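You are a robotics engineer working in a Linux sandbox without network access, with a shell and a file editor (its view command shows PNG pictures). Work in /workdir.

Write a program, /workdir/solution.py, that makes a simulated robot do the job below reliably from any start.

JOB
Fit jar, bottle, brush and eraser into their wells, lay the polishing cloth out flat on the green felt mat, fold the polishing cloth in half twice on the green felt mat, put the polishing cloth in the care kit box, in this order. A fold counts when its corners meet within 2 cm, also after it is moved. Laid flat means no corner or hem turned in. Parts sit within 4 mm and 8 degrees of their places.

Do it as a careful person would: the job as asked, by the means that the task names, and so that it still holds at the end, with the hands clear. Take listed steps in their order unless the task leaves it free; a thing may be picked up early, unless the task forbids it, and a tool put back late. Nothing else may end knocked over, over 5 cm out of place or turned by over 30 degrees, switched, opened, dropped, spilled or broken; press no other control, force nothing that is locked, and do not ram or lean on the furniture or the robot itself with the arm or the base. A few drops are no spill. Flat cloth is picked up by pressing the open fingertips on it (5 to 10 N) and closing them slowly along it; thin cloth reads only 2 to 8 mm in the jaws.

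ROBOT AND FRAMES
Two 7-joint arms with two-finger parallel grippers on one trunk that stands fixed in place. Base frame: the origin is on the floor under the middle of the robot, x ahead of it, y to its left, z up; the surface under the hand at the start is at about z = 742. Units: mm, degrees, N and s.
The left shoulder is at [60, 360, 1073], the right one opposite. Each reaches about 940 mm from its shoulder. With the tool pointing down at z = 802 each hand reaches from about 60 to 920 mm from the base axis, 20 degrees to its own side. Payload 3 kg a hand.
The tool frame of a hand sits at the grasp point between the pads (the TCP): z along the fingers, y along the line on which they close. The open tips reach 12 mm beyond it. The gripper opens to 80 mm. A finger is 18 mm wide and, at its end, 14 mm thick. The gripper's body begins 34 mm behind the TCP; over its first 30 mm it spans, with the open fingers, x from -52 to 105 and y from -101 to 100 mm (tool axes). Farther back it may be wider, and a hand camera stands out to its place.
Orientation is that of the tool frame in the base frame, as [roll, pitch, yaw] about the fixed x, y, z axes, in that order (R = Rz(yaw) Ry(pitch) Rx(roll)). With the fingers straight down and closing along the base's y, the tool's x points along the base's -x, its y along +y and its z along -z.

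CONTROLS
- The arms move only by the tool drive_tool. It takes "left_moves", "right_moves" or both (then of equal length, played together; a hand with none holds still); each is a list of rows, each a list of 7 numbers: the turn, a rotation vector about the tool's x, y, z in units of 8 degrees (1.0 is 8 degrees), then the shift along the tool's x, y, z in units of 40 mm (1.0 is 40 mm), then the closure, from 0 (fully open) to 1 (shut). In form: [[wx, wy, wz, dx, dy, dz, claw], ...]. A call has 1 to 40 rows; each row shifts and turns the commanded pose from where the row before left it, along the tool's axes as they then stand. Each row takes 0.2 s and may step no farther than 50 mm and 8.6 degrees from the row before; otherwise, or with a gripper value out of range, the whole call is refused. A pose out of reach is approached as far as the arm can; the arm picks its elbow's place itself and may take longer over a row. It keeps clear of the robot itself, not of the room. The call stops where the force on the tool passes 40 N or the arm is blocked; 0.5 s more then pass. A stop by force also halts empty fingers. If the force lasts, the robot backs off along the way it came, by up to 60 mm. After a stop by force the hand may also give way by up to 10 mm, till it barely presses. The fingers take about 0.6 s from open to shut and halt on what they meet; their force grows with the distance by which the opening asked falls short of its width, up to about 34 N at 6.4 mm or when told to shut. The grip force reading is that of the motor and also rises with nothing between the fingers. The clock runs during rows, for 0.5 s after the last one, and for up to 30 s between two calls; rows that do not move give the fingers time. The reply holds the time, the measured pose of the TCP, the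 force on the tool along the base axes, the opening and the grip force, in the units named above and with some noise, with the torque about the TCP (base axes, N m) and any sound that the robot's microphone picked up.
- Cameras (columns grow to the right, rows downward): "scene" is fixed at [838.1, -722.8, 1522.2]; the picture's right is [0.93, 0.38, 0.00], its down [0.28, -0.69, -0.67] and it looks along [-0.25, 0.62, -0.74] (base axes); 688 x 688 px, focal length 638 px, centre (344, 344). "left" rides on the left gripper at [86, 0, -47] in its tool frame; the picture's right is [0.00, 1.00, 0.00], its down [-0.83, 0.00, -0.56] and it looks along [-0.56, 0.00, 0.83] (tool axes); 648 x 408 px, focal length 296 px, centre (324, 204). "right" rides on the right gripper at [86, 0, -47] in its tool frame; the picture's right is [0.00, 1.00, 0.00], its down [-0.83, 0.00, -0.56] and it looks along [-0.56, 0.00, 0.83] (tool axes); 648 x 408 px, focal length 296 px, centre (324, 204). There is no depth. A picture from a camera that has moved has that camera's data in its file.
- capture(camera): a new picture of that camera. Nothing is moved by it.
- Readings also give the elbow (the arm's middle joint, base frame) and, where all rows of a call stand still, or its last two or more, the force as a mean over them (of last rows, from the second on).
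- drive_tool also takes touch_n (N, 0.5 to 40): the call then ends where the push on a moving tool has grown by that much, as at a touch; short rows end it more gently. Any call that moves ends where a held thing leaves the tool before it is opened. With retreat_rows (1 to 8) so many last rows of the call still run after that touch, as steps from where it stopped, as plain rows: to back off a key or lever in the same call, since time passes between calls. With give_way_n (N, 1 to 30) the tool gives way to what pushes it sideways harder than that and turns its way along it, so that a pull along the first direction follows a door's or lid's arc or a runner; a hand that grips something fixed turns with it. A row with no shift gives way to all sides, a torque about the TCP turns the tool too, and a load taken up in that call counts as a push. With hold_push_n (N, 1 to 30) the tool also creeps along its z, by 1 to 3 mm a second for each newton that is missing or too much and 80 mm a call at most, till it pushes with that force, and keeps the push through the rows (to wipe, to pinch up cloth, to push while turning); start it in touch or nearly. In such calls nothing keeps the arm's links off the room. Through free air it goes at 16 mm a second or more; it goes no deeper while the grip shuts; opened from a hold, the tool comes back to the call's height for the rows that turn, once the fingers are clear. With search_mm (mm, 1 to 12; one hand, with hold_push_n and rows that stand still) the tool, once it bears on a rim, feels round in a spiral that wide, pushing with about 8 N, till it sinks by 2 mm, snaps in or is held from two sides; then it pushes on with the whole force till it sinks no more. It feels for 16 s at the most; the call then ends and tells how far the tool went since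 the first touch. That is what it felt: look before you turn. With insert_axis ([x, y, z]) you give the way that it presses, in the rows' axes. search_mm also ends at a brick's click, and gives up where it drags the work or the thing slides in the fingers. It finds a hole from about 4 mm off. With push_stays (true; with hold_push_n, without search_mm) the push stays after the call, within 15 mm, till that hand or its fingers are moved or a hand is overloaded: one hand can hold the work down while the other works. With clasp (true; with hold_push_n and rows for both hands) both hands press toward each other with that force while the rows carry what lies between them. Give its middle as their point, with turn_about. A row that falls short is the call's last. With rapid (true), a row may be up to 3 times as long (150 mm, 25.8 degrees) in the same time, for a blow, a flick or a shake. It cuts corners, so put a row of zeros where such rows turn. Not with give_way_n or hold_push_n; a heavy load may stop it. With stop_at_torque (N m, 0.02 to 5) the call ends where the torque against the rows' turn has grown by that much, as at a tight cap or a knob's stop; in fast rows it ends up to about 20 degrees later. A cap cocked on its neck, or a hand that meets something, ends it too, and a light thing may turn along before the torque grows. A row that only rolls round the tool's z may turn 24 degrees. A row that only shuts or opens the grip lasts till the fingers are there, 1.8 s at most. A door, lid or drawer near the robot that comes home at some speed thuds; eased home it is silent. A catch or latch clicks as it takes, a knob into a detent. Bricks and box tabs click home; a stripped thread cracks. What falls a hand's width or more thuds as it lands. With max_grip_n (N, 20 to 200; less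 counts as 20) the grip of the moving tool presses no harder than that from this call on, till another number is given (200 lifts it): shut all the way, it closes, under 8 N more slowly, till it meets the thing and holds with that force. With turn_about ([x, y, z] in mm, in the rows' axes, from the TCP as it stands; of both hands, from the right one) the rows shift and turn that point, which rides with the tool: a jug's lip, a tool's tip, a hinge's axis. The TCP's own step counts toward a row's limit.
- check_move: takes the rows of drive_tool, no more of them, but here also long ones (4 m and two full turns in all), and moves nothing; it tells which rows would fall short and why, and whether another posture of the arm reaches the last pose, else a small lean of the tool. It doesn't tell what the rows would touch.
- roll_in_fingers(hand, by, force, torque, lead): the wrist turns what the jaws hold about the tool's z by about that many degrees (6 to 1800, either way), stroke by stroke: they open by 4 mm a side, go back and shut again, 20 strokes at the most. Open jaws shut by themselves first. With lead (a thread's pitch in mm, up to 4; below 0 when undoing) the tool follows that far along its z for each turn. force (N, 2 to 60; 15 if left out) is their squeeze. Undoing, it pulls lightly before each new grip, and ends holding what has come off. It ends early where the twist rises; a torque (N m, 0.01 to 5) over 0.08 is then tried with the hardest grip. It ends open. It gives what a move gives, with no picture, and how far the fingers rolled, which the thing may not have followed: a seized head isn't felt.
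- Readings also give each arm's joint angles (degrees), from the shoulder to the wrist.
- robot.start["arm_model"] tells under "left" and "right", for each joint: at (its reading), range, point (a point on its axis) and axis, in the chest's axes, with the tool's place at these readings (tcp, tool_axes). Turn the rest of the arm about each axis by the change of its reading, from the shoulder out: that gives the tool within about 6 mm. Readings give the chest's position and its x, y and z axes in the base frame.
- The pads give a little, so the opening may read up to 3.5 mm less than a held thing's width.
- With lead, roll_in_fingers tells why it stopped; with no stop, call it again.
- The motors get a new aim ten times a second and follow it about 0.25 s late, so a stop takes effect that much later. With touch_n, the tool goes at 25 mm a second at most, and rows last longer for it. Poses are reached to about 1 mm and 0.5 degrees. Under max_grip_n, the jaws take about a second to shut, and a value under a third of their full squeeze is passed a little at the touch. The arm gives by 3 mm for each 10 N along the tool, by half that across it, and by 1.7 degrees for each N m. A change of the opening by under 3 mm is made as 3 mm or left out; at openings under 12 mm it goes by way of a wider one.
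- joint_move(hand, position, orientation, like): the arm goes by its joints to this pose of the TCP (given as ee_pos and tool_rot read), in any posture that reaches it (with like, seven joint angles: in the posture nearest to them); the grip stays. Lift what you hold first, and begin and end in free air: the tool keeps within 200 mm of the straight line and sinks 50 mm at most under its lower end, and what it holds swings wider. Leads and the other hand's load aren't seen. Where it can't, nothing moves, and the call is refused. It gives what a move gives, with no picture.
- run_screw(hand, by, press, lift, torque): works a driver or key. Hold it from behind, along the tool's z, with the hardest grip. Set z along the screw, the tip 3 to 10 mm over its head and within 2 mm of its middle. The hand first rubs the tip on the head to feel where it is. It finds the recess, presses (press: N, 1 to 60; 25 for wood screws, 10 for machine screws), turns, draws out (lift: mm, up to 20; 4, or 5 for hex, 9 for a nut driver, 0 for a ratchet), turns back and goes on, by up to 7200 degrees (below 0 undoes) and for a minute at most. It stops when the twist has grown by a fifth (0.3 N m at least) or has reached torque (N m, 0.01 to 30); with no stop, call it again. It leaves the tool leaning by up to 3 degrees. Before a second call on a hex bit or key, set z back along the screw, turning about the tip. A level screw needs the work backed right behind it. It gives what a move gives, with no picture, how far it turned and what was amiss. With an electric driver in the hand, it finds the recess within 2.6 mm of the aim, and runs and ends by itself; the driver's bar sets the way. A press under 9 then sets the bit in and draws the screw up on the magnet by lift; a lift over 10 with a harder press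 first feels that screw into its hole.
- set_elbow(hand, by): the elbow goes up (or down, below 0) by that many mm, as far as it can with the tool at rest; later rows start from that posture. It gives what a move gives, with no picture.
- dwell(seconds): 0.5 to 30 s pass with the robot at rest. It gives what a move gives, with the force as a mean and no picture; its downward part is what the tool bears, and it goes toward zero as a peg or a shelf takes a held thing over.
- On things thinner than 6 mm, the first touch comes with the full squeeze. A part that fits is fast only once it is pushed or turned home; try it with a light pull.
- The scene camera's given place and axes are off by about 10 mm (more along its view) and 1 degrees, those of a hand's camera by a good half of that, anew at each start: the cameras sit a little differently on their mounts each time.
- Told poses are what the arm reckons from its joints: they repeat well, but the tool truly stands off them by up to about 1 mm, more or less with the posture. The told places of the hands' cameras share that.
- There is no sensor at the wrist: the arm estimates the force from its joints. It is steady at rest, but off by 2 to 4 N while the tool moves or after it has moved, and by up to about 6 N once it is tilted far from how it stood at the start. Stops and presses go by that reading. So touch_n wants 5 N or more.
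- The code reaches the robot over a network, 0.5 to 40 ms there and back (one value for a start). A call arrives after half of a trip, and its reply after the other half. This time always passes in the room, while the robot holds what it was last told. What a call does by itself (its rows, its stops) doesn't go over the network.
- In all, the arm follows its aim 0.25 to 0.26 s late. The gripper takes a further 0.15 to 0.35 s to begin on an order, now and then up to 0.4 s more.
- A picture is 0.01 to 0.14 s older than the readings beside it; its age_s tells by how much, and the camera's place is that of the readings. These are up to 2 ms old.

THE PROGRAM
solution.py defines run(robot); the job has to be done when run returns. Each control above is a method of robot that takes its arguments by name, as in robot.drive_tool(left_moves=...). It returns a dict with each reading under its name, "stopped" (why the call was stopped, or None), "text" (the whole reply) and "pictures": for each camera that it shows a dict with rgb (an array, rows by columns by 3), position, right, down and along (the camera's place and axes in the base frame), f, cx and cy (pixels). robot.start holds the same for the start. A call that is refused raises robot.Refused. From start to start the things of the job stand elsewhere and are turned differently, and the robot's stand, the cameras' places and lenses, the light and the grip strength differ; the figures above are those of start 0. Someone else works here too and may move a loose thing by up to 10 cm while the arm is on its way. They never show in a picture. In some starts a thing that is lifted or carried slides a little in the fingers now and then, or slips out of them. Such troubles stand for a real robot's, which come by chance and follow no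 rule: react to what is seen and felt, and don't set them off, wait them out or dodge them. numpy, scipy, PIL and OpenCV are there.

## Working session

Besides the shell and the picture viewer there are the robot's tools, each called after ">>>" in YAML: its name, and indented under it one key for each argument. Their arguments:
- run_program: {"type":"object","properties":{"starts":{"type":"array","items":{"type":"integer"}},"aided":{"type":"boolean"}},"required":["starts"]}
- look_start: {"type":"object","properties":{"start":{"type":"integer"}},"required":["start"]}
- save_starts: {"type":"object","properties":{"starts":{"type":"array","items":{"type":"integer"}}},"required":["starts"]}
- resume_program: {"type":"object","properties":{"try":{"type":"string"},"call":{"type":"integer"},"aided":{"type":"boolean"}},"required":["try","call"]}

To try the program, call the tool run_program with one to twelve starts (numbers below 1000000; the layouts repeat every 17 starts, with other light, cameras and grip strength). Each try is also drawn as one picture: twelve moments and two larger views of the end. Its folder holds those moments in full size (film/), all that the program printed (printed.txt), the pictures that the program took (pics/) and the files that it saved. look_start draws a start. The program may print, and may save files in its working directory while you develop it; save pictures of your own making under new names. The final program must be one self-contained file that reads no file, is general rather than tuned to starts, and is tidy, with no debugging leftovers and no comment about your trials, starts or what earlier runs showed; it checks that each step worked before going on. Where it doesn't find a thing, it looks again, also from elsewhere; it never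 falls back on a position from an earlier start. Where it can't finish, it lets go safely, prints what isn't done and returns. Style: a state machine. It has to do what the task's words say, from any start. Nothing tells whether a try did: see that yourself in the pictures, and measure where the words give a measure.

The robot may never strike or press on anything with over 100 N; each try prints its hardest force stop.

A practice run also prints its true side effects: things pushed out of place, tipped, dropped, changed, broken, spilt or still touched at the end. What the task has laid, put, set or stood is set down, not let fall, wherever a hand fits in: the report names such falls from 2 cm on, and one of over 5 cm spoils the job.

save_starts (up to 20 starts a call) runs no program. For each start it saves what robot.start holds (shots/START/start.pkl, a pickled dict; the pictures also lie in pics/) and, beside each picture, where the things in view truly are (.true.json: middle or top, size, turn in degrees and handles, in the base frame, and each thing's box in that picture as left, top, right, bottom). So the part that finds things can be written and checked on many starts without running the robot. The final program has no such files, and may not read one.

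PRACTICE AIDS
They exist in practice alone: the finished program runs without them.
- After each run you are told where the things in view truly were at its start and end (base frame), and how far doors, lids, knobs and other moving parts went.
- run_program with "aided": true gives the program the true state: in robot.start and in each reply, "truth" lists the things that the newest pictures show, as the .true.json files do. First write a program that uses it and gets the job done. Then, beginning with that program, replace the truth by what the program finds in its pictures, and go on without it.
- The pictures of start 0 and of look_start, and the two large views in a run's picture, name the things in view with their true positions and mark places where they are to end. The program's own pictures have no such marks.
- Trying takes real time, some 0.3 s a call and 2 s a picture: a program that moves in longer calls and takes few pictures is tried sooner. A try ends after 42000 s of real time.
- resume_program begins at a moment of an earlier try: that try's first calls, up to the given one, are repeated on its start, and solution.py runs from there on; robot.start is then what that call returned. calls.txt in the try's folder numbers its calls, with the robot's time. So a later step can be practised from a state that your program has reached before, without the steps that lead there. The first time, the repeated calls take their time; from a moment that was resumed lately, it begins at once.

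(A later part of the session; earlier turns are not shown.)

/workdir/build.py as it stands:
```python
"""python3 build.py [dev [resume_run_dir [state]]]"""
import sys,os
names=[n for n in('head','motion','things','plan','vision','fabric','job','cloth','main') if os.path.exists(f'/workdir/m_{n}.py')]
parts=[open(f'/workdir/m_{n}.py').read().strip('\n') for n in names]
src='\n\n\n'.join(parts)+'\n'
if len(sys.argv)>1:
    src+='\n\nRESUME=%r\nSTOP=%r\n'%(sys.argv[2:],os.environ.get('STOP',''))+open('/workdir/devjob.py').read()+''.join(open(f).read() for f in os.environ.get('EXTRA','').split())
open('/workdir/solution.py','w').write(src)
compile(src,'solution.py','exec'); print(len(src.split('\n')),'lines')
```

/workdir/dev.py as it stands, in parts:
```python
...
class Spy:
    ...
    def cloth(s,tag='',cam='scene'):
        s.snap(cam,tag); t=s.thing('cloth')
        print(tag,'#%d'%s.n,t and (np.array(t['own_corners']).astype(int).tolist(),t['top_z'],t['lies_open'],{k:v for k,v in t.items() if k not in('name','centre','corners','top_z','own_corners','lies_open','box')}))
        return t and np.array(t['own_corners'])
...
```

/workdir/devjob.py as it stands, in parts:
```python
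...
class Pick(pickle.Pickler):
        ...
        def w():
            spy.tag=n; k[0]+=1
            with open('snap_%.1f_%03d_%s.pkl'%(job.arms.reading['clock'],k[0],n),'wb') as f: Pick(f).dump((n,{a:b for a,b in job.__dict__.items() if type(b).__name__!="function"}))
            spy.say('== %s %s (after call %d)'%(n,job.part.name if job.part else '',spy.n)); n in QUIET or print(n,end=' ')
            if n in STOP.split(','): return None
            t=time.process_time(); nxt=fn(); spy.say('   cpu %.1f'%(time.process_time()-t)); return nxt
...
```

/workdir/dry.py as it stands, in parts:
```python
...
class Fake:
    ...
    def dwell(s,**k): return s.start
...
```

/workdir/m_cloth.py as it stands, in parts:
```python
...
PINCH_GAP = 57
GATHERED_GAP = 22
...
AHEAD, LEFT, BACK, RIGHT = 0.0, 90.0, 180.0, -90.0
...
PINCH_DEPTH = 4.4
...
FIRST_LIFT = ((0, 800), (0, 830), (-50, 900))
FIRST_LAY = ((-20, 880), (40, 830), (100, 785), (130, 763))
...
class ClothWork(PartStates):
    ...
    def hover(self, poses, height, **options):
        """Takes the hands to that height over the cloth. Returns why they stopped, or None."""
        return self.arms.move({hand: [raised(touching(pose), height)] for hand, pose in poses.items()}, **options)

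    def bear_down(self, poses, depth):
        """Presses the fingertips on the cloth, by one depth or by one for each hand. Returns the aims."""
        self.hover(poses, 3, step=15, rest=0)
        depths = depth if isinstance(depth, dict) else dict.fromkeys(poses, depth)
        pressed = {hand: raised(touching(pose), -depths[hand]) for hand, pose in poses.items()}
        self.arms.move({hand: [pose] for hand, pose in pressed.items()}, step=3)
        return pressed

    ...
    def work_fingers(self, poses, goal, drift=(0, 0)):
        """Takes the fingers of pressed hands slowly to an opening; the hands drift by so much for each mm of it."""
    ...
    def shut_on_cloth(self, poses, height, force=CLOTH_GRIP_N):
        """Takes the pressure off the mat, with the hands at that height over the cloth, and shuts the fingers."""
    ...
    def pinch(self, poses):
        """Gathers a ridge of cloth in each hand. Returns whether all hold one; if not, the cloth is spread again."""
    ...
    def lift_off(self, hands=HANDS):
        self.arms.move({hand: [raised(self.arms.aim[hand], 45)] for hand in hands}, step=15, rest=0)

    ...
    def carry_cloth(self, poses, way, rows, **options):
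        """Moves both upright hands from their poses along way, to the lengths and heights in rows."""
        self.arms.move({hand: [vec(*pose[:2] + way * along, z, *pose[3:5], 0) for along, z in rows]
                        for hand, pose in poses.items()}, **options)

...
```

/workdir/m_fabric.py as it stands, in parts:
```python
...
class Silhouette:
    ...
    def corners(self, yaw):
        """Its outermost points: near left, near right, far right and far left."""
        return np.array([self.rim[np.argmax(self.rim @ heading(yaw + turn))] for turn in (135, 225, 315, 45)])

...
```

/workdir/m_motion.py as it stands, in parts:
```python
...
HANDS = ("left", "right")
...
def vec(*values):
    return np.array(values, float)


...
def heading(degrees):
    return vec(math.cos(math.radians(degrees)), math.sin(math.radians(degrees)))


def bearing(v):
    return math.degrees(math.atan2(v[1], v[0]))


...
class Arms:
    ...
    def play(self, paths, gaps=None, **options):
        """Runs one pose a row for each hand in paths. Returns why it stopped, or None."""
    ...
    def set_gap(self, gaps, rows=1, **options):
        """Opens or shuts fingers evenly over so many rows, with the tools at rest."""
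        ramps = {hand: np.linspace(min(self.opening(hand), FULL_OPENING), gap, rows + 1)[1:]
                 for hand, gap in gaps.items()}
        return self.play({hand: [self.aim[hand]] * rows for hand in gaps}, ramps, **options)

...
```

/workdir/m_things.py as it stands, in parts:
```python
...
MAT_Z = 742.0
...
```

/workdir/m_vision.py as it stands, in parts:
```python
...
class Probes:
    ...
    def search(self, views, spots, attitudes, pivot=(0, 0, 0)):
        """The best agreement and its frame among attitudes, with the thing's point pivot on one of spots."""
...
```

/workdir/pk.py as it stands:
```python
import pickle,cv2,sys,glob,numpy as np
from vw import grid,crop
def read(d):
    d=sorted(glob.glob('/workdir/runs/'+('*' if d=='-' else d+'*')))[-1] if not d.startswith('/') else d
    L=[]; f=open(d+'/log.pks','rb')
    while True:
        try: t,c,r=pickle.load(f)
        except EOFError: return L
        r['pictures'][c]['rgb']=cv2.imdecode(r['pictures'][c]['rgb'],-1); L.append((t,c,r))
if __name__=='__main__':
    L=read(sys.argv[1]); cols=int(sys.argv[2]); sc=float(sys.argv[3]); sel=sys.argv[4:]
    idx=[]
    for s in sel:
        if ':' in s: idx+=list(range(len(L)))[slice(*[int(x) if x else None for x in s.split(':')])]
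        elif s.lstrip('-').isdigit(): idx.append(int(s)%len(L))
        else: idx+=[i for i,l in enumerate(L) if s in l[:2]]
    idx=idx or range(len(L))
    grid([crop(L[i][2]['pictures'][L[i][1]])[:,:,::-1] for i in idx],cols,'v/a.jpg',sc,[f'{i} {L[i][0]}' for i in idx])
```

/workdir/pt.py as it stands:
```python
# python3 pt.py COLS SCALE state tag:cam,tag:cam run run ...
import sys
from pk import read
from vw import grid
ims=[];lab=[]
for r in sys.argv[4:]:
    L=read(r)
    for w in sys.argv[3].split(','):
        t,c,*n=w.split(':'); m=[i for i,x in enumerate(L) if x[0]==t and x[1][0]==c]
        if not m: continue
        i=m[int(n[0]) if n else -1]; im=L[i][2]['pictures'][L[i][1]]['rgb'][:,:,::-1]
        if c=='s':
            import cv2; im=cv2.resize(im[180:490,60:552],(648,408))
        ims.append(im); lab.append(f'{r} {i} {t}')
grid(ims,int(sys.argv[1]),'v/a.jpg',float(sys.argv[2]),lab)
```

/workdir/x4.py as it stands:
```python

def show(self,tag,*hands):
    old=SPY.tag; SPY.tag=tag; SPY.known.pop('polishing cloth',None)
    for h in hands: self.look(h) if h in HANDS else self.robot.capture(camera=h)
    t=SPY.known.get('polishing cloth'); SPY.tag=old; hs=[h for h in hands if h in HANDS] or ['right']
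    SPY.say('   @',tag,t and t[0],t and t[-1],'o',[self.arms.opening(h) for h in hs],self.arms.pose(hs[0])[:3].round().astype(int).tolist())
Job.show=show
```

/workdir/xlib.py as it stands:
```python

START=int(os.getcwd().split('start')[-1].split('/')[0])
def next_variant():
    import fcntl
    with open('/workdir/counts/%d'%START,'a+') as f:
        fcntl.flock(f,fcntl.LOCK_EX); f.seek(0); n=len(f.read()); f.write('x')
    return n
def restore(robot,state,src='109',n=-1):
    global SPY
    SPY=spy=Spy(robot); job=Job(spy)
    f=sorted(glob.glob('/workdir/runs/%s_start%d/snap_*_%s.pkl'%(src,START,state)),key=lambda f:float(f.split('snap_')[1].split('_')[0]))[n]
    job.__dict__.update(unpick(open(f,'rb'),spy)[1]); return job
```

View /workdir/v/a.jpg

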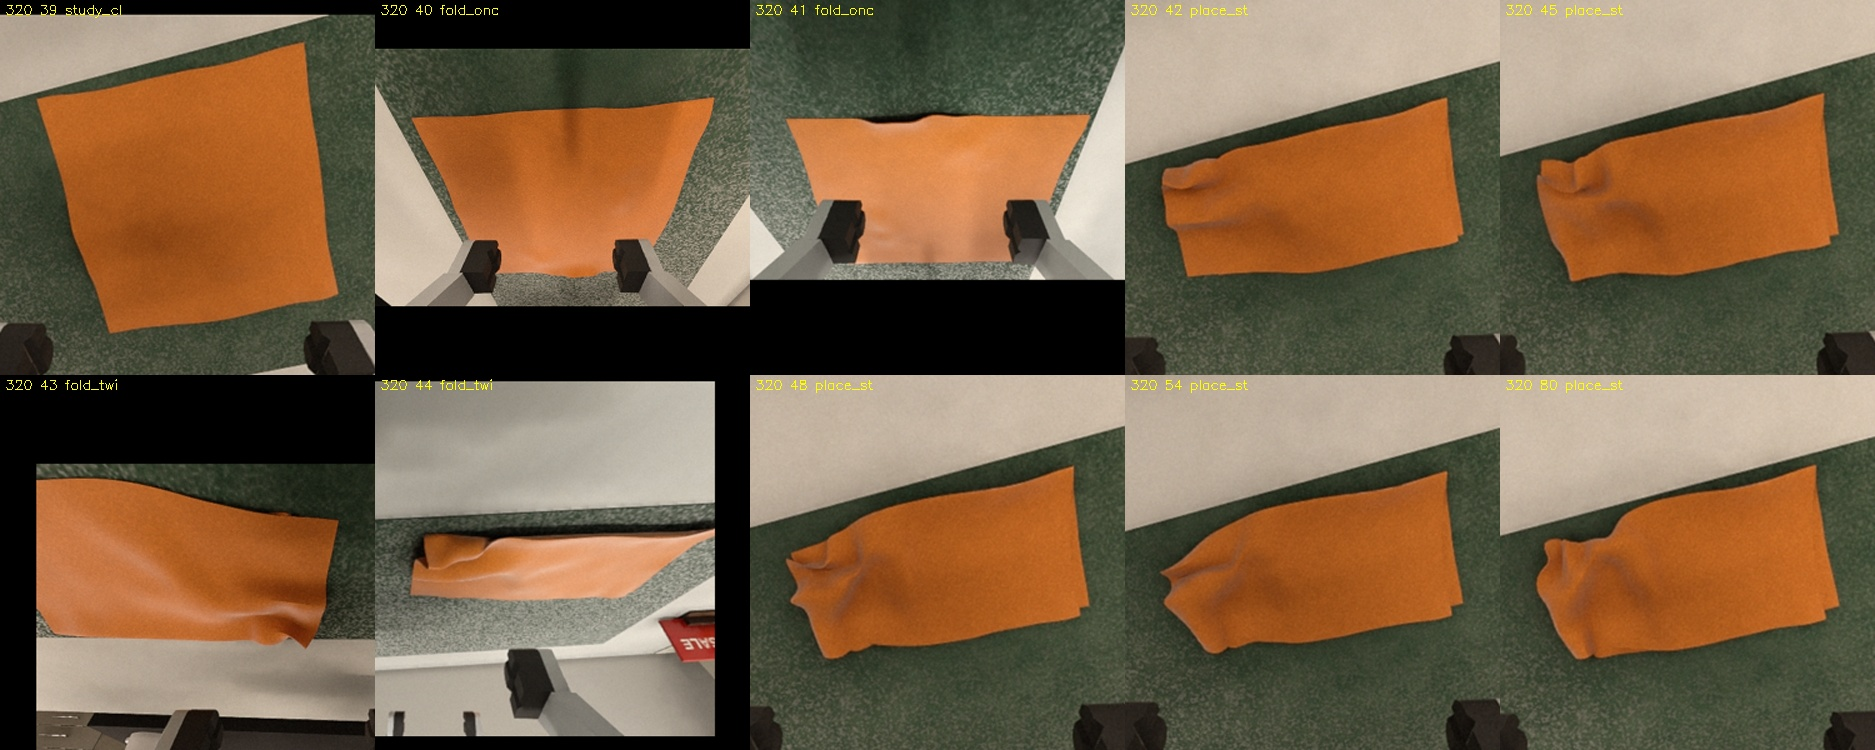

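```bash
cd /workdir; cat > f1t.py <<'E'
import sys,glob,re,numpy as np
rows=[]
for r in sys.argv[1:]:
  for d in sorted(glob.glob('/workdir/runs/'+r+'*')):
    try: T=open(d+'/trace.txt').read().split('\n')
    except: continue
    st='';pre=None;cur=None;o=None;done=False
    for l in T:
        if l.startswith('=='):
            st=l.split()[1]
            if st=='fold_once': pre=cur
        m=re.match(r'\s+truth polishing cloth (\[\[.*\]\]) (.*)',l)
        if m: cur=(np.array(eval(m[1])),m[2].split()[-1])
        if st=='fold_once' and "'max_grip_n': 20}" in l: o=re.findall(r' o([\d.]+) g',l)
        if st=='place_strip' and 'cloth share' in l and pre and not done:
            done=True; C=cur[0]; w=eval(re.search(r'\]\] (\[.*?\]) TRUE',l)[1])
            rows.append((max(np.linalg.norm(C[0]-C[3]),np.linalg.norm(C[1]-C[2])),d[14:],pre[1],o,(C[3]-C[0])[:2].tolist(),(C[2]-C[1])[:2].tolist(),w[1],w[3],cur[1]))
rows.sort(key=lambda r:-r[0])
for r in rows[:22]: print('%.0f'%r[0],*r[1:])
print(len(rows))
from collections import defaultdict
D=defaultdict(list)
for r in rows: D[float(r[2])].append(round(r[0]))
for k in sorted(D): print(k,D[k])
E
python3 f1t.py 09 10
```

```text
308 099_start223 755.0 ['2.4', '2.4'] [-3, -308] [0, -302] 149 139 761.0
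65 095_start193 749.0 ['2.3', '2.3'] [63, -16] [30, -31] 142 156 776.0
45 099_start232 752.0 ['2.3', '2.3'] [7, -11] [-42, -15] 174 146 760.0
44 095_start189 751.0 ['2.5', '2.4'] [35, -26] [3, -22] 154 148 768.0
39 109_start320 753.0 ['2.4', '2.4'] [5, -8] [13, -37] 121 154 776.0
34 095_start185 749.0 ['2.5', '2.5'] [20, -27] [4, -25] 155 87 773.0
18 095_start195 750.0 ['2.5', '2.5'] [17, -6] [3, -3] 157 151 762.0
17 101_start247 749.0 ['2.5', '2.5'] [-1, 13] [17, 4] 153 145 762.0
17 095_start188 752.0 ['2.3', '2.3'] [-2, 8] [16, 5] 152 145 762.0
13 105_start265 745.0 ['2.3', '2.3'] [3, 13] [8, 10] 146 148 762.0
13 093_start166 748.0 ['2.4', '2.2'] [4, 12] [3, 7] 152 149 761.0
12 095_start194 752.0 ['2.4', '2.4'] [12, -1] [1, 0] 158 153 762.0
12 094_start180 746.0 ['2.6', '2.2'] [-3, 10] [10, 7] 153 144 763.0
12 105_start271 746.0 ['2.3', '2.3'] [0, 12] [7, 6] 155 146 762.0
11 097_start217 751.0 ['2.4', '2.4'] [3, 11] [3, 5] 150 146 762.0
11 094_start174 752.0 ['2.4', '2.4'] [3, 11] [4, 8] 146 147 763.0
11 096_start200 753.0 ['2.3', '2.3'] [3, 11] [4, 6] 148 146 762.0
11 097_start218 747.0 ['2.3', '2.3'] [3, 11] [2, 6] 150 148 762.0
10 109_start315 747.0 ['2.2', '2.4'] [-3, 10] [3, 7] 152 145 762.0
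10 096_start199 753.0 ['2.4', '2.4'] [3, 10] [3, 6] 148 147 762.0
10 094_start175 747.0 ['2.4', '2.4'] [9, 4] [1, 2] 151 152 762.0
10 105_start282 745.0 ['2.5', '2.5'] [5, 9] [2, 6] 153 150 762.0
135
745.0 [13, 10, 9, 9, 9, 9]
746.0 [12, 12, 10, 10, 9, 9, 9, 9, 9, 9, 8, 8, 6]
747.0 [11, 10, 10, 9, 8, 7, 7, 7]
748.0 [13, 10, 9, 9, 8, 8, 5]
749.0 [65, 34, 17, 10, 10, 9, 9, 9, 9, 8, 8, 8, 7, 5]
750.0 [18, 8, 8, 8, 7, 2]
751.0 [44, 11, 10, 10, 9, 9, 9, 9, 9, 8, 8, 8, 8, 8, 8, 8, 8, 7, 7, 7, 6, 5]
752.0 [45, 17, 12, 11, 10, 10, 10, 10, 10, 10, 10, 9, 9, 9, 9, 9, 9, 9, 9, 9, 9, 9, 9, 8, 8, 8, 8, 8, 8, 7]
753.0 [39, 11, 10, 10, 10, 9, 9, 9, 9, 9, 9, 9, 9, 8, 8, 8, 8, 7, 7]
754.0 [9, 9, 8, 8, 7]
755.0 [308, 6]
757.0 [6]
758.0 [7]
761.0 [5]
```

```bash
cd /workdir; cat > x17.py <<'E'
def run(robot):
    self=restore(robot,'fold_once'); V=next_variant(); print('variant',V); arms=self.arms
    near_left, near_right, far_right, far_left = self.cloth.corners(self.cloth.yaw)
    left, right = (near_left + far_left) / 2, (near_right + far_right) / 2
    yaw = bearing(right - left)
    inward = heading(yaw + RIGHT)
    poses = {"left": vec(*left + 35 * heading(yaw), MAT_Z + 45, yaw, 0, 0),
             "right": vec(*right - 35 * heading(yaw), MAT_Z + 45, yaw + 180, 0, 0)}
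    arms.reading=robot.start; arms.aim=dict(poses); arms.gap=dict.fromkeys(HANDS,PINCH_GAP)
    S=lambda t: self.show(t,'right','scene')
    S('over')
    if V==1:
        arms.set_gap(dict.fromkeys(HANDS,6)); self.work_fingers(self.bear_down(poses,2.0),PINCH_GAP); S('spread')
    self.pinch(poses); S('pinched')
    self.carry_cloth(poses, inward, FIRST_LIFT, step=22, rest=2); S('lifted')
    self.carry_cloth(poses, inward, FIRST_LAY, step=15, rest=0); S('laid')
    arms.set_gap(dict.fromkeys(HANDS, 24))
    self.lift_off(); S('after')
E
rm -rf counts; mkdir counts; EXTRA="x4.py xlib.py x17.py" python3 build.py dev
```

```text
1975 lines
```

>>> resume_program:
  try: "109_start320"
  call: 170
  aided: true

```text
start 320: the program ran to its end; ended at 238 s after 19 calls; force stops 0; side effects: none; picture: runs/114_start320/film.png
truly, at the start (base frame, mm): shoe cream jar middle [715.0, -62.0, 763.0], turned 164.0 degrees; sole wash bottle middle [607.0, -32.0, 788.0], turned -163.0 degrees; polish brush middle [508.0, -128.0, 760.0], turned 117.0 degrees; suede eraser middle [784.0, -142.0, 758.0], turned -76.0 degrees; polishing cloth middle [694.0, 143.0, 753.0], its own corners [[587.0, 227.0, 744.0], [517.0, 114.0, 743.0], [805.0, 93.0, 743.0], [864.0, 192.0, 750.0]], 39% lying open; green felt mat top [710.0, -115.0, 742.0], turned 90.0 degrees; care kit box top [616.0, -420.0, 746.0], turned -90.0 degrees; care kit box middle [655.0, -420.0, 755.0], turned -90.0 degrees; number one cube middle [580.0, 440.0, 754.0], turned -96.0 degrees; harbour style block middle [642.0, 445.0, 754.0], turned -87.0 degrees; sale header middle [780.0, 460.0, 781.0], turned -90.0 degrees; header rack middle [780.0, 460.0, 750.0], turned -90.0 degrees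; number zero cube middle [642.0, 530.0, 754.0], turned -82.0 degrees; dune style block middle [580.0, 530.0, 754.0], turned -90.0 degrees; meadow style block middle [704.0, 530.0, 754.0], turned -88.0 degrees
truly, at the end (base frame, mm): shoe cream jar middle [758.0, -354.0, 771.0], turned 164.0 degrees; sole wash bottle middle [758.0, -412.0, 796.0], turned -163.0 degrees; suede eraser middle [735.0, -478.0, 766.0], turned -90.0 degrees; polishing cloth middle [593.0, 94.0, 746.0], its own corners [[670.0, 245.0, 743.0], [625.0, -49.0, 743.0], [649.0, -66.0, 743.0], [672.0, 237.0, 745.0]], 50% lying open; green felt mat top [710.0, -115.0, 742.0], turned 90.0 degrees; number one cube middle [580.0, 440.0, 754.0], turned -96.0 degrees; harbour style block middle [642.0, 445.0, 754.0], turned -87.0 degrees; dune style block middle [580.0, 530.0, 754.0], turned -90.0 degrees; number zero cube middle [642.0, 530.0, 754.0], turned -82.0 degrees; sale header middle [780.0, 460.0, 781.0], turned -90.0 degrees; header rack middle [780.0, 460.0, 750.0], turned -90.0 degrees; meadow style block middle [704.0, 530.0, 754.0], turned -88.0 degrees; care kit box middle [655.0, -420.0, 755.0], turned -90.0 degrees
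variant 0
```

>>> resume_program:
  try: "109_start320"
  call: 170
  aided: true

```text
start 320: the program ran to its end; ended at 246 s after 25 calls; force stops 0; side effects: none; picture: runs/115_start320/film.png
truly, at the start (base frame, mm): shoe cream jar middle [715.0, -62.0, 763.0], turned 164.0 degrees; sole wash bottle middle [607.0, -32.0, 788.0], turned -163.0 degrees; polish brush middle [508.0, -128.0, 760.0], turned 117.0 degrees; suede eraser middle [784.0, -142.0, 758.0], turned -76.0 degrees; polishing cloth middle [694.0, 143.0, 753.0], its own corners [[587.0, 227.0, 744.0], [517.0, 114.0, 743.0], [805.0, 93.0, 743.0], [864.0, 192.0, 750.0]], 39% lying open; green felt mat top [710.0, -115.0, 742.0], turned 90.0 degrees; care kit box top [616.0, -420.0, 746.0], turned -90.0 degrees; care kit box middle [655.0, -420.0, 755.0], turned -90.0 degrees; number one cube middle [580.0, 440.0, 754.0], turned -96.0 degrees; harbour style block middle [642.0, 445.0, 754.0], turned -87.0 degrees; sale header middle [780.0, 460.0, 781.0], turned -90.0 degrees; header rack middle [780.0, 460.0, 750.0], turned -90.0 degrees; number zero cube middle [642.0, 530.0, 754.0], turned -82.0 degrees; dune style block middle [580.0, 530.0, 754.0], turned -90.0 degrees; meadow style block middle [704.0, 530.0, 754.0], turned -88.0 degrees
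truly, at the end (base frame, mm): polishing cloth middle [597.0, 96.0, 744.0], its own corners [[665.0, 255.0, 743.0], [684.0, -48.0, 743.0], [643.0, -65.0, 743.0], [673.0, 240.0, 744.0]], 55% lying open; green felt mat top [710.0, -115.0, 742.0], turned 90.0 degrees; number one cube middle [580.0, 440.0, 754.0], turned -96.0 degrees; care kit box middle [655.0, -420.0, 755.0], turned -90.0 degrees
variant 1
```

```bash
cd /workdir; for r in 114 115; do cat runs/${r}_*/printed.txt; grep "@" runs/${r}_*/trace.txt | cut -c1-200; done; python3 pt.py 4 0.72 over:r,spread:r,pinched:r,lifted:r,lifted:s,laid:r,after:r,after:s 115 114
```

```text
variant 0
   @ over [[520, 242, 744], [508, -55, 743], [810, -61, 743], [821, 245, 743]] 753.0 o [58.8] [660, -23, 787]
   @ pinched [[541, 246, 744], [549, -58, 743], [764, -73, 743], [802, 234, 743]] 761.0 o [2.4] [660, -23, 758]
   @ lifted [[717, 238, 754], [687, -32, 755], [730, -70, 781], [730, 232, 752]] 903.0 o [2.4] [710, -24, 900]
   @ laid [[670, 245, 743], [617, -51, 743], [638, -70, 743], [672, 237, 744]] 766.0 o [2.6] [531, -18, 764]
   @ after [[670, 245, 743], [625, -49, 743], [649, -66, 743], [672, 237, 745]] 764.0 o [23.8] [530, -18, 807]
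variant 1
   @ over [[520, 242, 744], [508, -55, 743], [810, -61, 743], [821, 245, 743]] 753.0 o [58.8] [660, -23, 787]
   @ spread [[518, 243, 743], [505, -54, 743], [790, -67, 743], [820, 235, 743]] 761.0 o [56.9] [661, -22, 756]
   @ pinched [[543, 255, 744], [504, -46, 743], [771, -71, 743], [801, 236, 743]] 763.0 o [2.4] [660, -22, 758]
   @ lifted [[703, 244, 756], [671, -44, 743], [723, -64, 771], [726, 234, 751]] 904.0 o [2.4] [710, -25, 900]
   @ laid [[665, 255, 743], [684, -48, 743], [643, -65, 744], [673, 240, 745]] 768.0 o [2.4] [530, -18, 763]
   @ after [[665, 255, 743], [684, -48, 743], [643, -65, 743], [673, 240, 744]] 760.0 o [24.2] [531, -18, 807]
```

View /workdir/v/a.jpg

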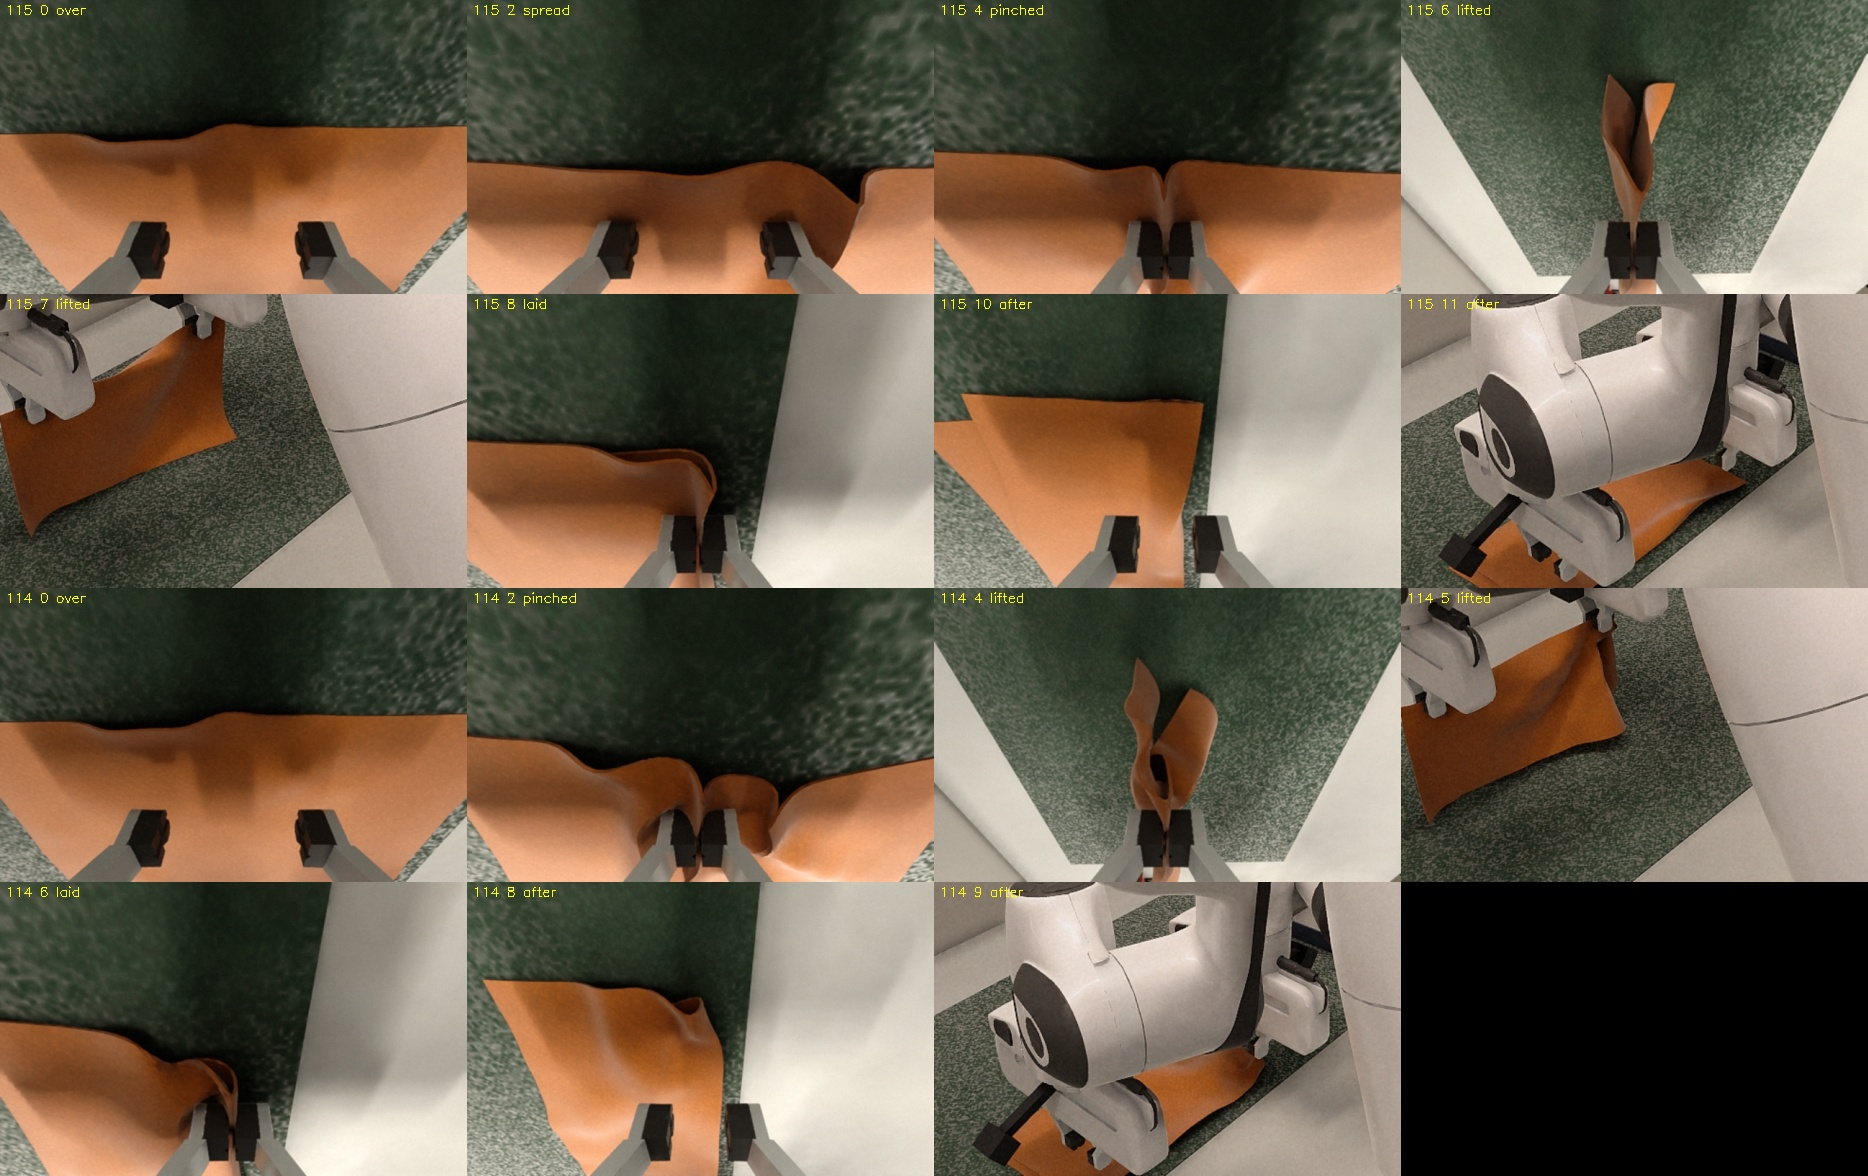

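```bash
cd /workdir; cat > x17.py <<'E'
def run(robot):
    global PINCH_DEPTH
    self=restore(robot,'fold_once'); V=next_variant(); print('variant',V); arms=self.arms
    near_left, near_right, far_right, far_left = self.cloth.corners(self.cloth.yaw)
    left, right = (near_left + far_left) / 2, (near_right + far_right) / 2
    yaw = bearing(right - left)
    inward = heading(yaw + RIGHT)
    poses = {"left": vec(*left + 35 * heading(yaw), MAT_Z + 45, yaw, 0, 0),
             "right": vec(*right - 35 * heading(yaw), MAT_Z + 45, yaw + 180, 0, 0)}
    arms.reading=robot.start; arms.aim=dict(poses); arms.gap=dict.fromkeys(HANDS,PINCH_GAP)
    S=lambda t: self.show(t,'right')
    drift=(0,0)
    if V==0: drift=(0.03,0)
    if V==1: PINCH_DEPTH=3.2
    if V==2: PINCH_DEPTH=6.0
    p=self.bear_down(poses, PINCH_DEPTH); S('down')
    if V==3: self.robot.dwell(seconds=3); S('dwelt')
    self.work_fingers(p, 40, drift); S('half')
    self.work_fingers(p, GATHERED_GAP, drift); S('gathered')
    self.shut_on_cloth(poses, 1.5); S('pinched')
E
rm -rf counts; mkdir counts; EXTRA="x4.py xlib.py x17.py" python3 build.py dev
```

```text
1977 lines
```

>>> resume_program:
  try: "109_start320"
  call: 170
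  aided: true

```text
start 320: the program ran to its end; ended at 229 s after 10 calls; force stops 0; side effects: care cloth is still touched; picture: runs/116_start320/film.png
truly, at the start (base frame, mm): shoe cream jar middle [715.0, -62.0, 763.0], turned 164.0 degrees; sole wash bottle middle [607.0, -32.0, 788.0], turned -163.0 degrees; polish brush middle [508.0, -128.0, 760.0], turned 117.0 degrees; suede eraser middle [784.0, -142.0, 758.0], turned -76.0 degrees; polishing cloth middle [694.0, 143.0, 753.0], its own corners [[587.0, 227.0, 744.0], [517.0, 114.0, 743.0], [805.0, 93.0, 743.0], [864.0, 192.0, 750.0]], 39% lying open; green felt mat top [710.0, -115.0, 742.0], turned 90.0 degrees; care kit box top [616.0, -420.0, 746.0], turned -90.0 degrees; care kit box middle [655.0, -420.0, 755.0], turned -90.0 degrees; number one cube middle [580.0, 440.0, 754.0], turned -96.0 degrees; harbour style block middle [642.0, 445.0, 754.0], turned -87.0 degrees; sale header middle [780.0, 460.0, 781.0], turned -90.0 degrees; header rack middle [780.0, 460.0, 750.0], turned -90.0 degrees; number zero cube middle [642.0, 530.0, 754.0], turned -82.0 degrees; dune style block middle [580.0, 530.0, 754.0], turned -90.0 degrees; meadow style block middle [704.0, 530.0, 754.0], turned -88.0 degrees
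truly, at the end (base frame, mm): polishing cloth middle [668.0, 93.0, 744.0], its own corners [[540.0, 246.0, 744.0], [527.0, -57.0, 743.0], [794.0, -60.0, 743.0], [796.0, 247.0, 743.0]], 88% lying open; green felt mat top [710.0, -115.0, 742.0], turned 90.0 degrees; number one cube middle [580.0, 440.0, 754.0], turned -96.0 degrees
variant 0
```

>>> resume_program:
  try: "109_start320"
  call: 170
  aided: true

```text
start 320: the program ran to its end; ended at 229 s after 10 calls; force stops 0; side effects: care cloth is still touched; picture: runs/117_start320/film.png
truly, at the start (base frame, mm): shoe cream jar middle [715.0, -62.0, 763.0], turned 164.0 degrees; sole wash bottle middle [607.0, -32.0, 788.0], turned -163.0 degrees; polish brush middle [508.0, -128.0, 760.0], turned 117.0 degrees; suede eraser middle [784.0, -142.0, 758.0], turned -76.0 degrees; polishing cloth middle [694.0, 143.0, 753.0], its own corners [[587.0, 227.0, 744.0], [517.0, 114.0, 743.0], [805.0, 93.0, 743.0], [864.0, 192.0, 750.0]], 39% lying open; green felt mat top [710.0, -115.0, 742.0], turned 90.0 degrees; care kit box top [616.0, -420.0, 746.0], turned -90.0 degrees; care kit box middle [655.0, -420.0, 755.0], turned -90.0 degrees; number one cube middle [580.0, 440.0, 754.0], turned -96.0 degrees; harbour style block middle [642.0, 445.0, 754.0], turned -87.0 degrees; sale header middle [780.0, 460.0, 781.0], turned -90.0 degrees; header rack middle [780.0, 460.0, 750.0], turned -90.0 degrees; number zero cube middle [642.0, 530.0, 754.0], turned -82.0 degrees; dune style block middle [580.0, 530.0, 754.0], turned -90.0 degrees; meadow style block middle [704.0, 530.0, 754.0], turned -88.0 degrees
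truly, at the end (base frame, mm): polishing cloth middle [667.0, 93.0, 744.0], its own corners [[541.0, 246.0, 744.0], [525.0, -57.0, 743.0], [794.0, -60.0, 743.0], [796.0, 247.0, 743.0]], 88% lying open; green felt mat top [710.0, -115.0, 742.0], turned 90.0 degrees; number one cube middle [580.0, 440.0, 754.0], turned -96.0 degrees
variant 1
```

>>> resume_program:
  try: "109_start320"
  call: 170
  aided: true

```text
start 320: the program ran to its end; ended at 229 s after 10 calls; force stops 0; side effects: care cloth is still touched; picture: runs/118_start320/film.png
truly, at the start (base frame, mm): shoe cream jar middle [715.0, -62.0, 763.0], turned 164.0 degrees; sole wash bottle middle [607.0, -32.0, 788.0], turned -163.0 degrees; polish brush middle [508.0, -128.0, 760.0], turned 117.0 degrees; suede eraser middle [784.0, -142.0, 758.0], turned -76.0 degrees; polishing cloth middle [694.0, 143.0, 753.0], its own corners [[587.0, 227.0, 744.0], [517.0, 114.0, 743.0], [805.0, 93.0, 743.0], [864.0, 192.0, 750.0]], 39% lying open; green felt mat top [710.0, -115.0, 742.0], turned 90.0 degrees; care kit box top [616.0, -420.0, 746.0], turned -90.0 degrees; care kit box middle [655.0, -420.0, 755.0], turned -90.0 degrees; number one cube middle [580.0, 440.0, 754.0], turned -96.0 degrees; harbour style block middle [642.0, 445.0, 754.0], turned -87.0 degrees; sale header middle [780.0, 460.0, 781.0], turned -90.0 degrees; header rack middle [780.0, 460.0, 750.0], turned -90.0 degrees; number zero cube middle [642.0, 530.0, 754.0], turned -82.0 degrees; dune style block middle [580.0, 530.0, 754.0], turned -90.0 degrees; meadow style block middle [704.0, 530.0, 754.0], turned -88.0 degrees
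truly, at the end (base frame, mm): polishing cloth middle [667.0, 92.0, 744.0], its own corners [[540.0, 246.0, 744.0], [526.0, -57.0, 743.0], [794.0, -60.0, 743.0], [796.0, 247.0, 743.0]], 88% lying open; green felt mat top [710.0, -115.0, 742.0], turned 90.0 degrees; number one cube middle [580.0, 440.0, 754.0], turned -96.0 degrees
variant 2
```

>>> resume_program:
  try: "109_start320"
  call: 170
  aided: true

```text
start 320: the program ran to its end; ended at 232 s after 12 calls; force stops 0; side effects: care cloth is still touched; picture: runs/119_start320/film.png
truly, at the start (base frame, mm): shoe cream jar middle [715.0, -62.0, 763.0], turned 164.0 degrees; sole wash bottle middle [607.0, -32.0, 788.0], turned -163.0 degrees; polish brush middle [508.0, -128.0, 760.0], turned 117.0 degrees; suede eraser middle [784.0, -142.0, 758.0], turned -76.0 degrees; polishing cloth middle [694.0, 143.0, 753.0], its own corners [[587.0, 227.0, 744.0], [517.0, 114.0, 743.0], [805.0, 93.0, 743.0], [864.0, 192.0, 750.0]], 39% lying open; green felt mat top [710.0, -115.0, 742.0], turned 90.0 degrees; care kit box top [616.0, -420.0, 746.0], turned -90.0 degrees; care kit box middle [655.0, -420.0, 755.0], turned -90.0 degrees; number one cube middle [580.0, 440.0, 754.0], turned -96.0 degrees; harbour style block middle [642.0, 445.0, 754.0], turned -87.0 degrees; sale header middle [780.0, 460.0, 781.0], turned -90.0 degrees; header rack middle [780.0, 460.0, 750.0], turned -90.0 degrees; number zero cube middle [642.0, 530.0, 754.0], turned -82.0 degrees; dune style block middle [580.0, 530.0, 754.0], turned -90.0 degrees; meadow style block middle [704.0, 530.0, 754.0], turned -88.0 degrees
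truly, at the end (base frame, mm): polishing cloth middle [667.0, 93.0, 744.0], its own corners [[541.0, 246.0, 744.0], [526.0, -57.0, 743.0], [793.0, -60.0, 743.0], [797.0, 247.0, 743.0]], 88% lying open; green felt mat top [710.0, -115.0, 742.0], turned 90.0 degrees; number one cube middle [580.0, 440.0, 754.0], turned -96.0 degrees
variant 3
```

```bash
cd /workdir; for r in 116 117 118 119; do cat runs/${r}_*/printed.txt; grep "@\|max_grip" runs/${r}_*/trace.txt | sed 's/| l.*| r/r/' | cut -c1-200; done; python3 pt.py 4 0.6 down:r,half:r,gathered:r,pinched:r 116 117 118 119
```

```text
variant 0
   @ down [[520, 241, 744], [508, -55, 743], [810, -61, 743], [821, 245, 743]] 751.0 o [56.2] [661, -22, 756]
#4 t=223.8 real 7 n=3 {'max_grip_n': 200}  r [661.1, -22.0, 755.7] [-179.9, -0.1, -92.3] F[-2.2, -0.5, 8.2] o38.9 g1
   @ half [[529, 244, 743], [518, -57, 743], [803, -62, 743], [812, 247, 743]] 768.0 o [38.9] [661, -22, 756]
#6 t=226.0 real 7 n=3 {'max_grip_n': 200}  r [661.9, -22.2, 755.7] [-179.8, -0.1, -92.3] F[-1.5, -0.2, 8.0] o20.9 g1
   @ gathered [[539, 244, 744], [528, -57, 743], [794, -61, 743], [804, 247, 743]] 769.0 o [20.9] [662, -22, 756]
#9 t=229.3 real 6 n=1 {'max_grip_n': 20}  r [660.6, -22.7, 757.9] [-179.8, -0.1, -92.3] F[0.0, 1.3, 0.5] o2.4 g21
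   @ pinched [[540, 246, 744], [527, -57, 743], [794, -60, 743], [796, 247, 743]] 763.0 o [2.4] [661, -23, 758]
variant 1
   @ down [[520, 242, 744], [508, -55, 743], [810, -60, 743], [821, 245, 743]] 751.0 o [56.2] [661, -22, 756]
#4 t=223.2 real 5 n=3 {'max_grip_n': 200}  r [661.1, -22.1, 755.7] [-179.9, -0.2, -92.3] F[-3.4, -2.2, 7.2] o38.6 g1
   @ half [[530, 245, 744], [517, -57, 743], [802, -62, 743], [812, 247, 743]] 768.0 o [38.6] [661, -22, 756]
#6 t=225.7 real 8 n=3 {'max_grip_n': 200}  r [660.5, -22.1, 755.7] [-179.8, -0.2, -92.3] F[-2.4, -0.7, 6.4] o21.4 g2
   @ gathered [[539, 245, 744], [525, -57, 743], [793, -61, 743], [803, 247, 743]] 769.0 o [21.4] [660, -22, 756]
#9 t=229.0 real 6 n=1 {'max_grip_n': 20}  r [660.5, -22.3, 757.7] [-179.9, -0.2, -92.3] F[-1.6, -1.5, 1.3] o2.4 g20
   @ pinched [[541, 246, 744], [525, -57, 743], [794, -60, 743], [796, 247, 743]] 763.0 o [2.4] [660, -22, 758]
variant 2
   @ down [[520, 241, 744], [508, -55, 743], [810, -61, 743], [821, 245, 743]] 751.0 o [56.2] [661, -22, 756]
#4 t=223.0 real 4 n=3 {'max_grip_n': 200}  r [661.2, -22.0, 755.6] [-179.9, -0.1, -92.3] F[-1.3, 0.2, 10.0] o39.1 g1
   @ half [[529, 244, 743], [518, -57, 743], [803, -61, 743], [812, 246, 743]] 768.0 o [39.1] [661, -22, 756]
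#6 t=225.3 real 7 n=3 {'max_grip_n': 200}  r [660.6, -21.7, 755.5] [-179.8, -0.1, -92.3] F[-1.8, -0.1, 10.1] o21.1 g1
   @ gathered [[538, 244, 743], [526, -57, 743], [793, -61, 743], [803, 247, 743]] 769.0 o [21.1] [661, -22, 756]
#9 t=228.8 real 7 n=1 {'max_grip_n': 20}  r [660.4, -22.5, 758.1] [-179.8, -0.1, -92.3] F[-1.1, 1.0, 0.1] o2.4 g21
   @ pinched [[540, 246, 744], [526, -57, 743], [794, -60, 743], [796, 247, 743]] 763.0 o [2.4] [660, -22, 758]
variant 3
   @ down [[520, 241, 744], [508, -55, 743], [810, -60, 743], [821, 245, 743]] 751.0 o [56.2] [661, -22, 756]
   @ dwelt [[520, 241, 744], [508, -55, 743], [810, -60, 743], [821, 245, 743]] 751.0 o [56.2] [661, -22, 756]
#6 t=226.7 real 5 n=3 {'max_grip_n': 200}  r [661.1, -22.1, 755.7] [-179.9, -0.2, -92.3] F[-1.5, -0.3, 8.3] o38.9 g1
   @ half [[530, 244, 743], [517, -56, 743], [803, -61, 743], [813, 246, 743]] 768.0 o [38.9] [661, -22, 756]
#8 t=228.6 real 6 n=3 {'max_grip_n': 200}  r [660.7, -21.9, 755.7] [-179.8, -0.2, -92.3] F[-2.2, -0.8, 8.5] o20.6 g2
   @ gathered [[539, 244, 744], [526, -57, 743], [793, -61, 743], [805, 246, 743]] 768.0 o [20.6] [661, -22, 756]
#11 t=232.0 real 7 n=1 {'max_grip_n': 20}  r [660.4, -22.4, 757.9] [-179.9, -0.2, -92.3] F[-0.2, -0.5, -0.1] o2.4 g21
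   @ pinched [[541, 246, 744], [526, -57, 743], [793, -60, 743], [797, 247, 743]] 763.0 o [2.4] [660, -22, 758]
```

View /workdir/v/a.jpg

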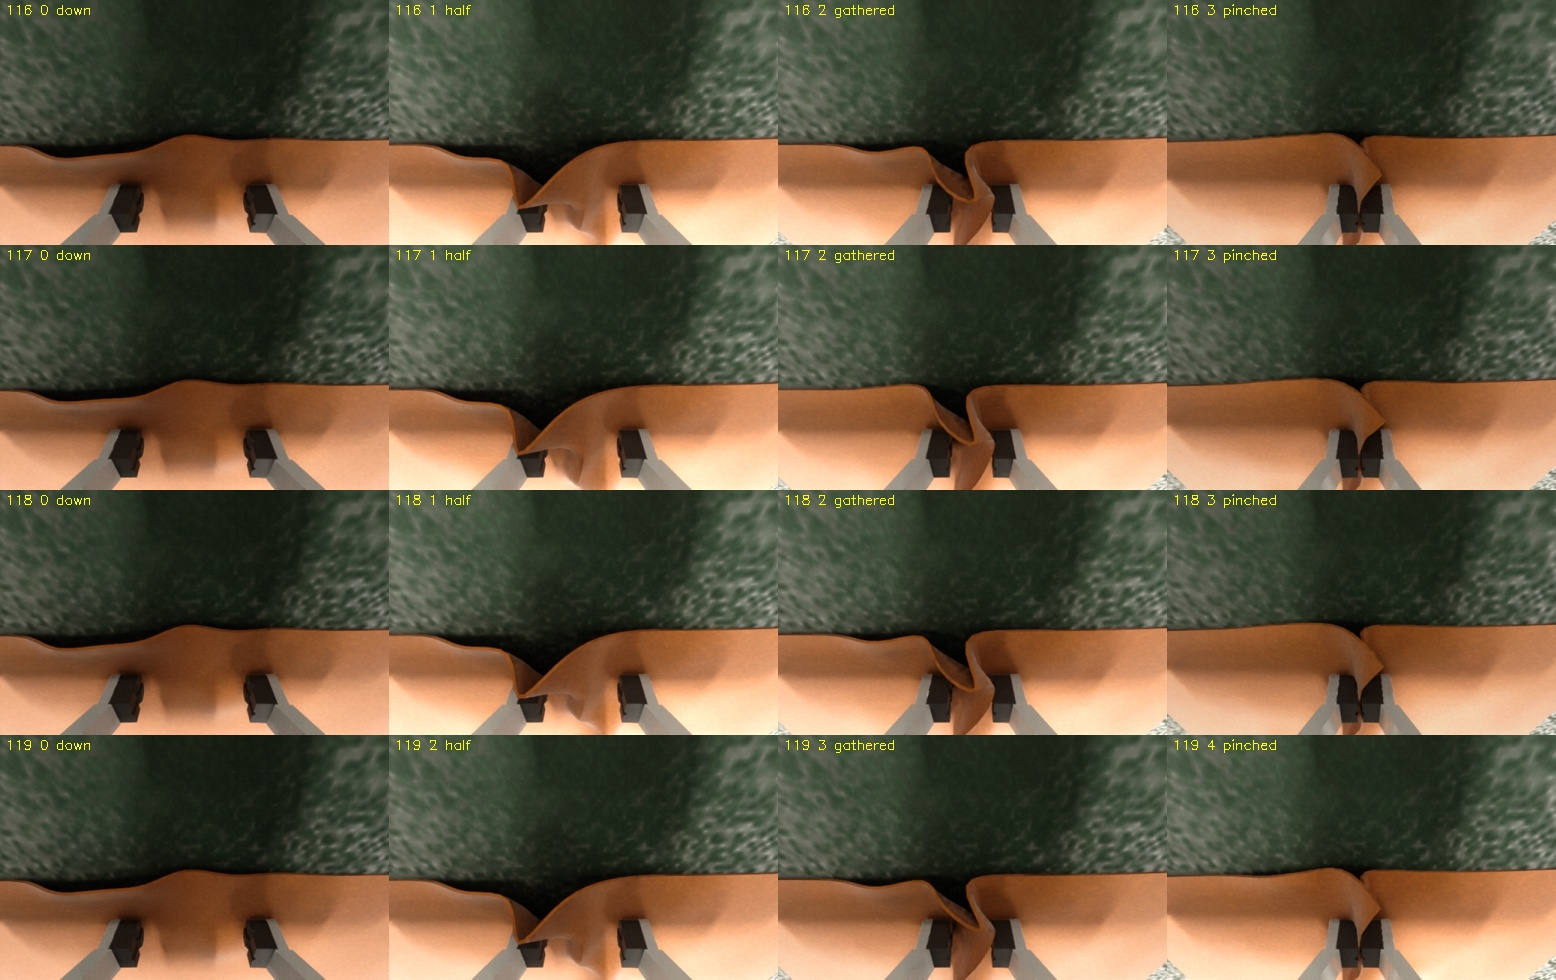

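```bash
cd /workdir; grep "max_grip" runs/114*/trace.txt | cut -c1-300; python3 - <<'E'
s=open('x17.py').read()
i=s.index("    drift=(0,0)")
s=s[:i]+'''    drift=(0,0)
    if V==1: drift=(0.03,0)
    p=self.bear_down(poses, PINCH_DEPTH)
    if V==2: arms.play({h:[p[h]]*5 for h in p},dict.fromkeys(p,np.linspace(57,22,6)[1:]),max_grip_n=200)
    else: self.work_fingers(p, GATHERED_GAP, drift)
    S('gathered')
    self.hover(poses,1.5,step=4); S('eased')
    self.shut_on_cloth(poses, 1.5); S('pinched')
'''
open('x17.py','w').write(s)
E
rm -rf counts; mkdir counts; EXTRA="x4.py xlib.py x17.py" python3 build.py dev
```

```text
#5 t=224.8 real 10 n=7 {'max_grip_n': 200}  | l [669.8, 209.2, 755.8] [179.7, -0.1, 87.6] F[-2.2, 0.4, 2.8] o21.1 g1 | r [660.7, -22.1, 755.7] [-179.8, -0.1, -92.3] F[-2.0, 0.8, 8.7] o21.6 g1
#7 t=228.4 real 9 n=1 {'max_grip_n': 20}  | l [669.1, 209.1, 758.2] [179.8, -0.1, 87.6] F[-1.7, 1.6, -2.2] o2.4 g21 | r [660.5, -22.8, 757.6] [-179.8, -0.2, -92.2] F[-0.6, 1.7, 1.6] o2.4 g21
1976 lines
```

>>> resume_program:
  try: "109_start320"
  call: 170
  aided: true

```text
start 320: the program ran to its end; ended at 229 s after 9 calls; force stops 0; side effects: care cloth is still touched; picture: runs/120_start320/film.png
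truly, at the start (base frame, mm): shoe cream jar middle [715.0, -62.0, 763.0], turned 164.0 degrees; sole wash bottle middle [607.0, -32.0, 788.0], turned -163.0 degrees; polish brush middle [508.0, -128.0, 760.0], turned 117.0 degrees; suede eraser middle [784.0, -142.0, 758.0], turned -76.0 degrees; polishing cloth middle [694.0, 143.0, 753.0], its own corners [[587.0, 227.0, 744.0], [517.0, 114.0, 743.0], [805.0, 93.0, 743.0], [864.0, 192.0, 750.0]], 39% lying open; green felt mat top [710.0, -115.0, 742.0], turned 90.0 degrees; care kit box top [616.0, -420.0, 746.0], turned -90.0 degrees; care kit box middle [655.0, -420.0, 755.0], turned -90.0 degrees; number one cube middle [580.0, 440.0, 754.0], turned -96.0 degrees; harbour style block middle [642.0, 445.0, 754.0], turned -87.0 degrees; sale header middle [780.0, 460.0, 781.0], turned -90.0 degrees; header rack middle [780.0, 460.0, 750.0], turned -90.0 degrees; number zero cube middle [642.0, 530.0, 754.0], turned -82.0 degrees; dune style block middle [580.0, 530.0, 754.0], turned -90.0 degrees; meadow style block middle [704.0, 530.0, 754.0], turned -88.0 degrees
truly, at the end (base frame, mm): polishing cloth middle [664.0, 90.0, 745.0], its own corners [[541.0, 246.0, 744.0], [547.0, -57.0, 743.0], [767.0, -73.0, 743.0], [802.0, 235.0, 743.0]], 83% lying open; green felt mat top [710.0, -115.0, 742.0], turned 90.0 degrees; number one cube middle [580.0, 440.0, 754.0], turned -96.0 degrees
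variant 0
```

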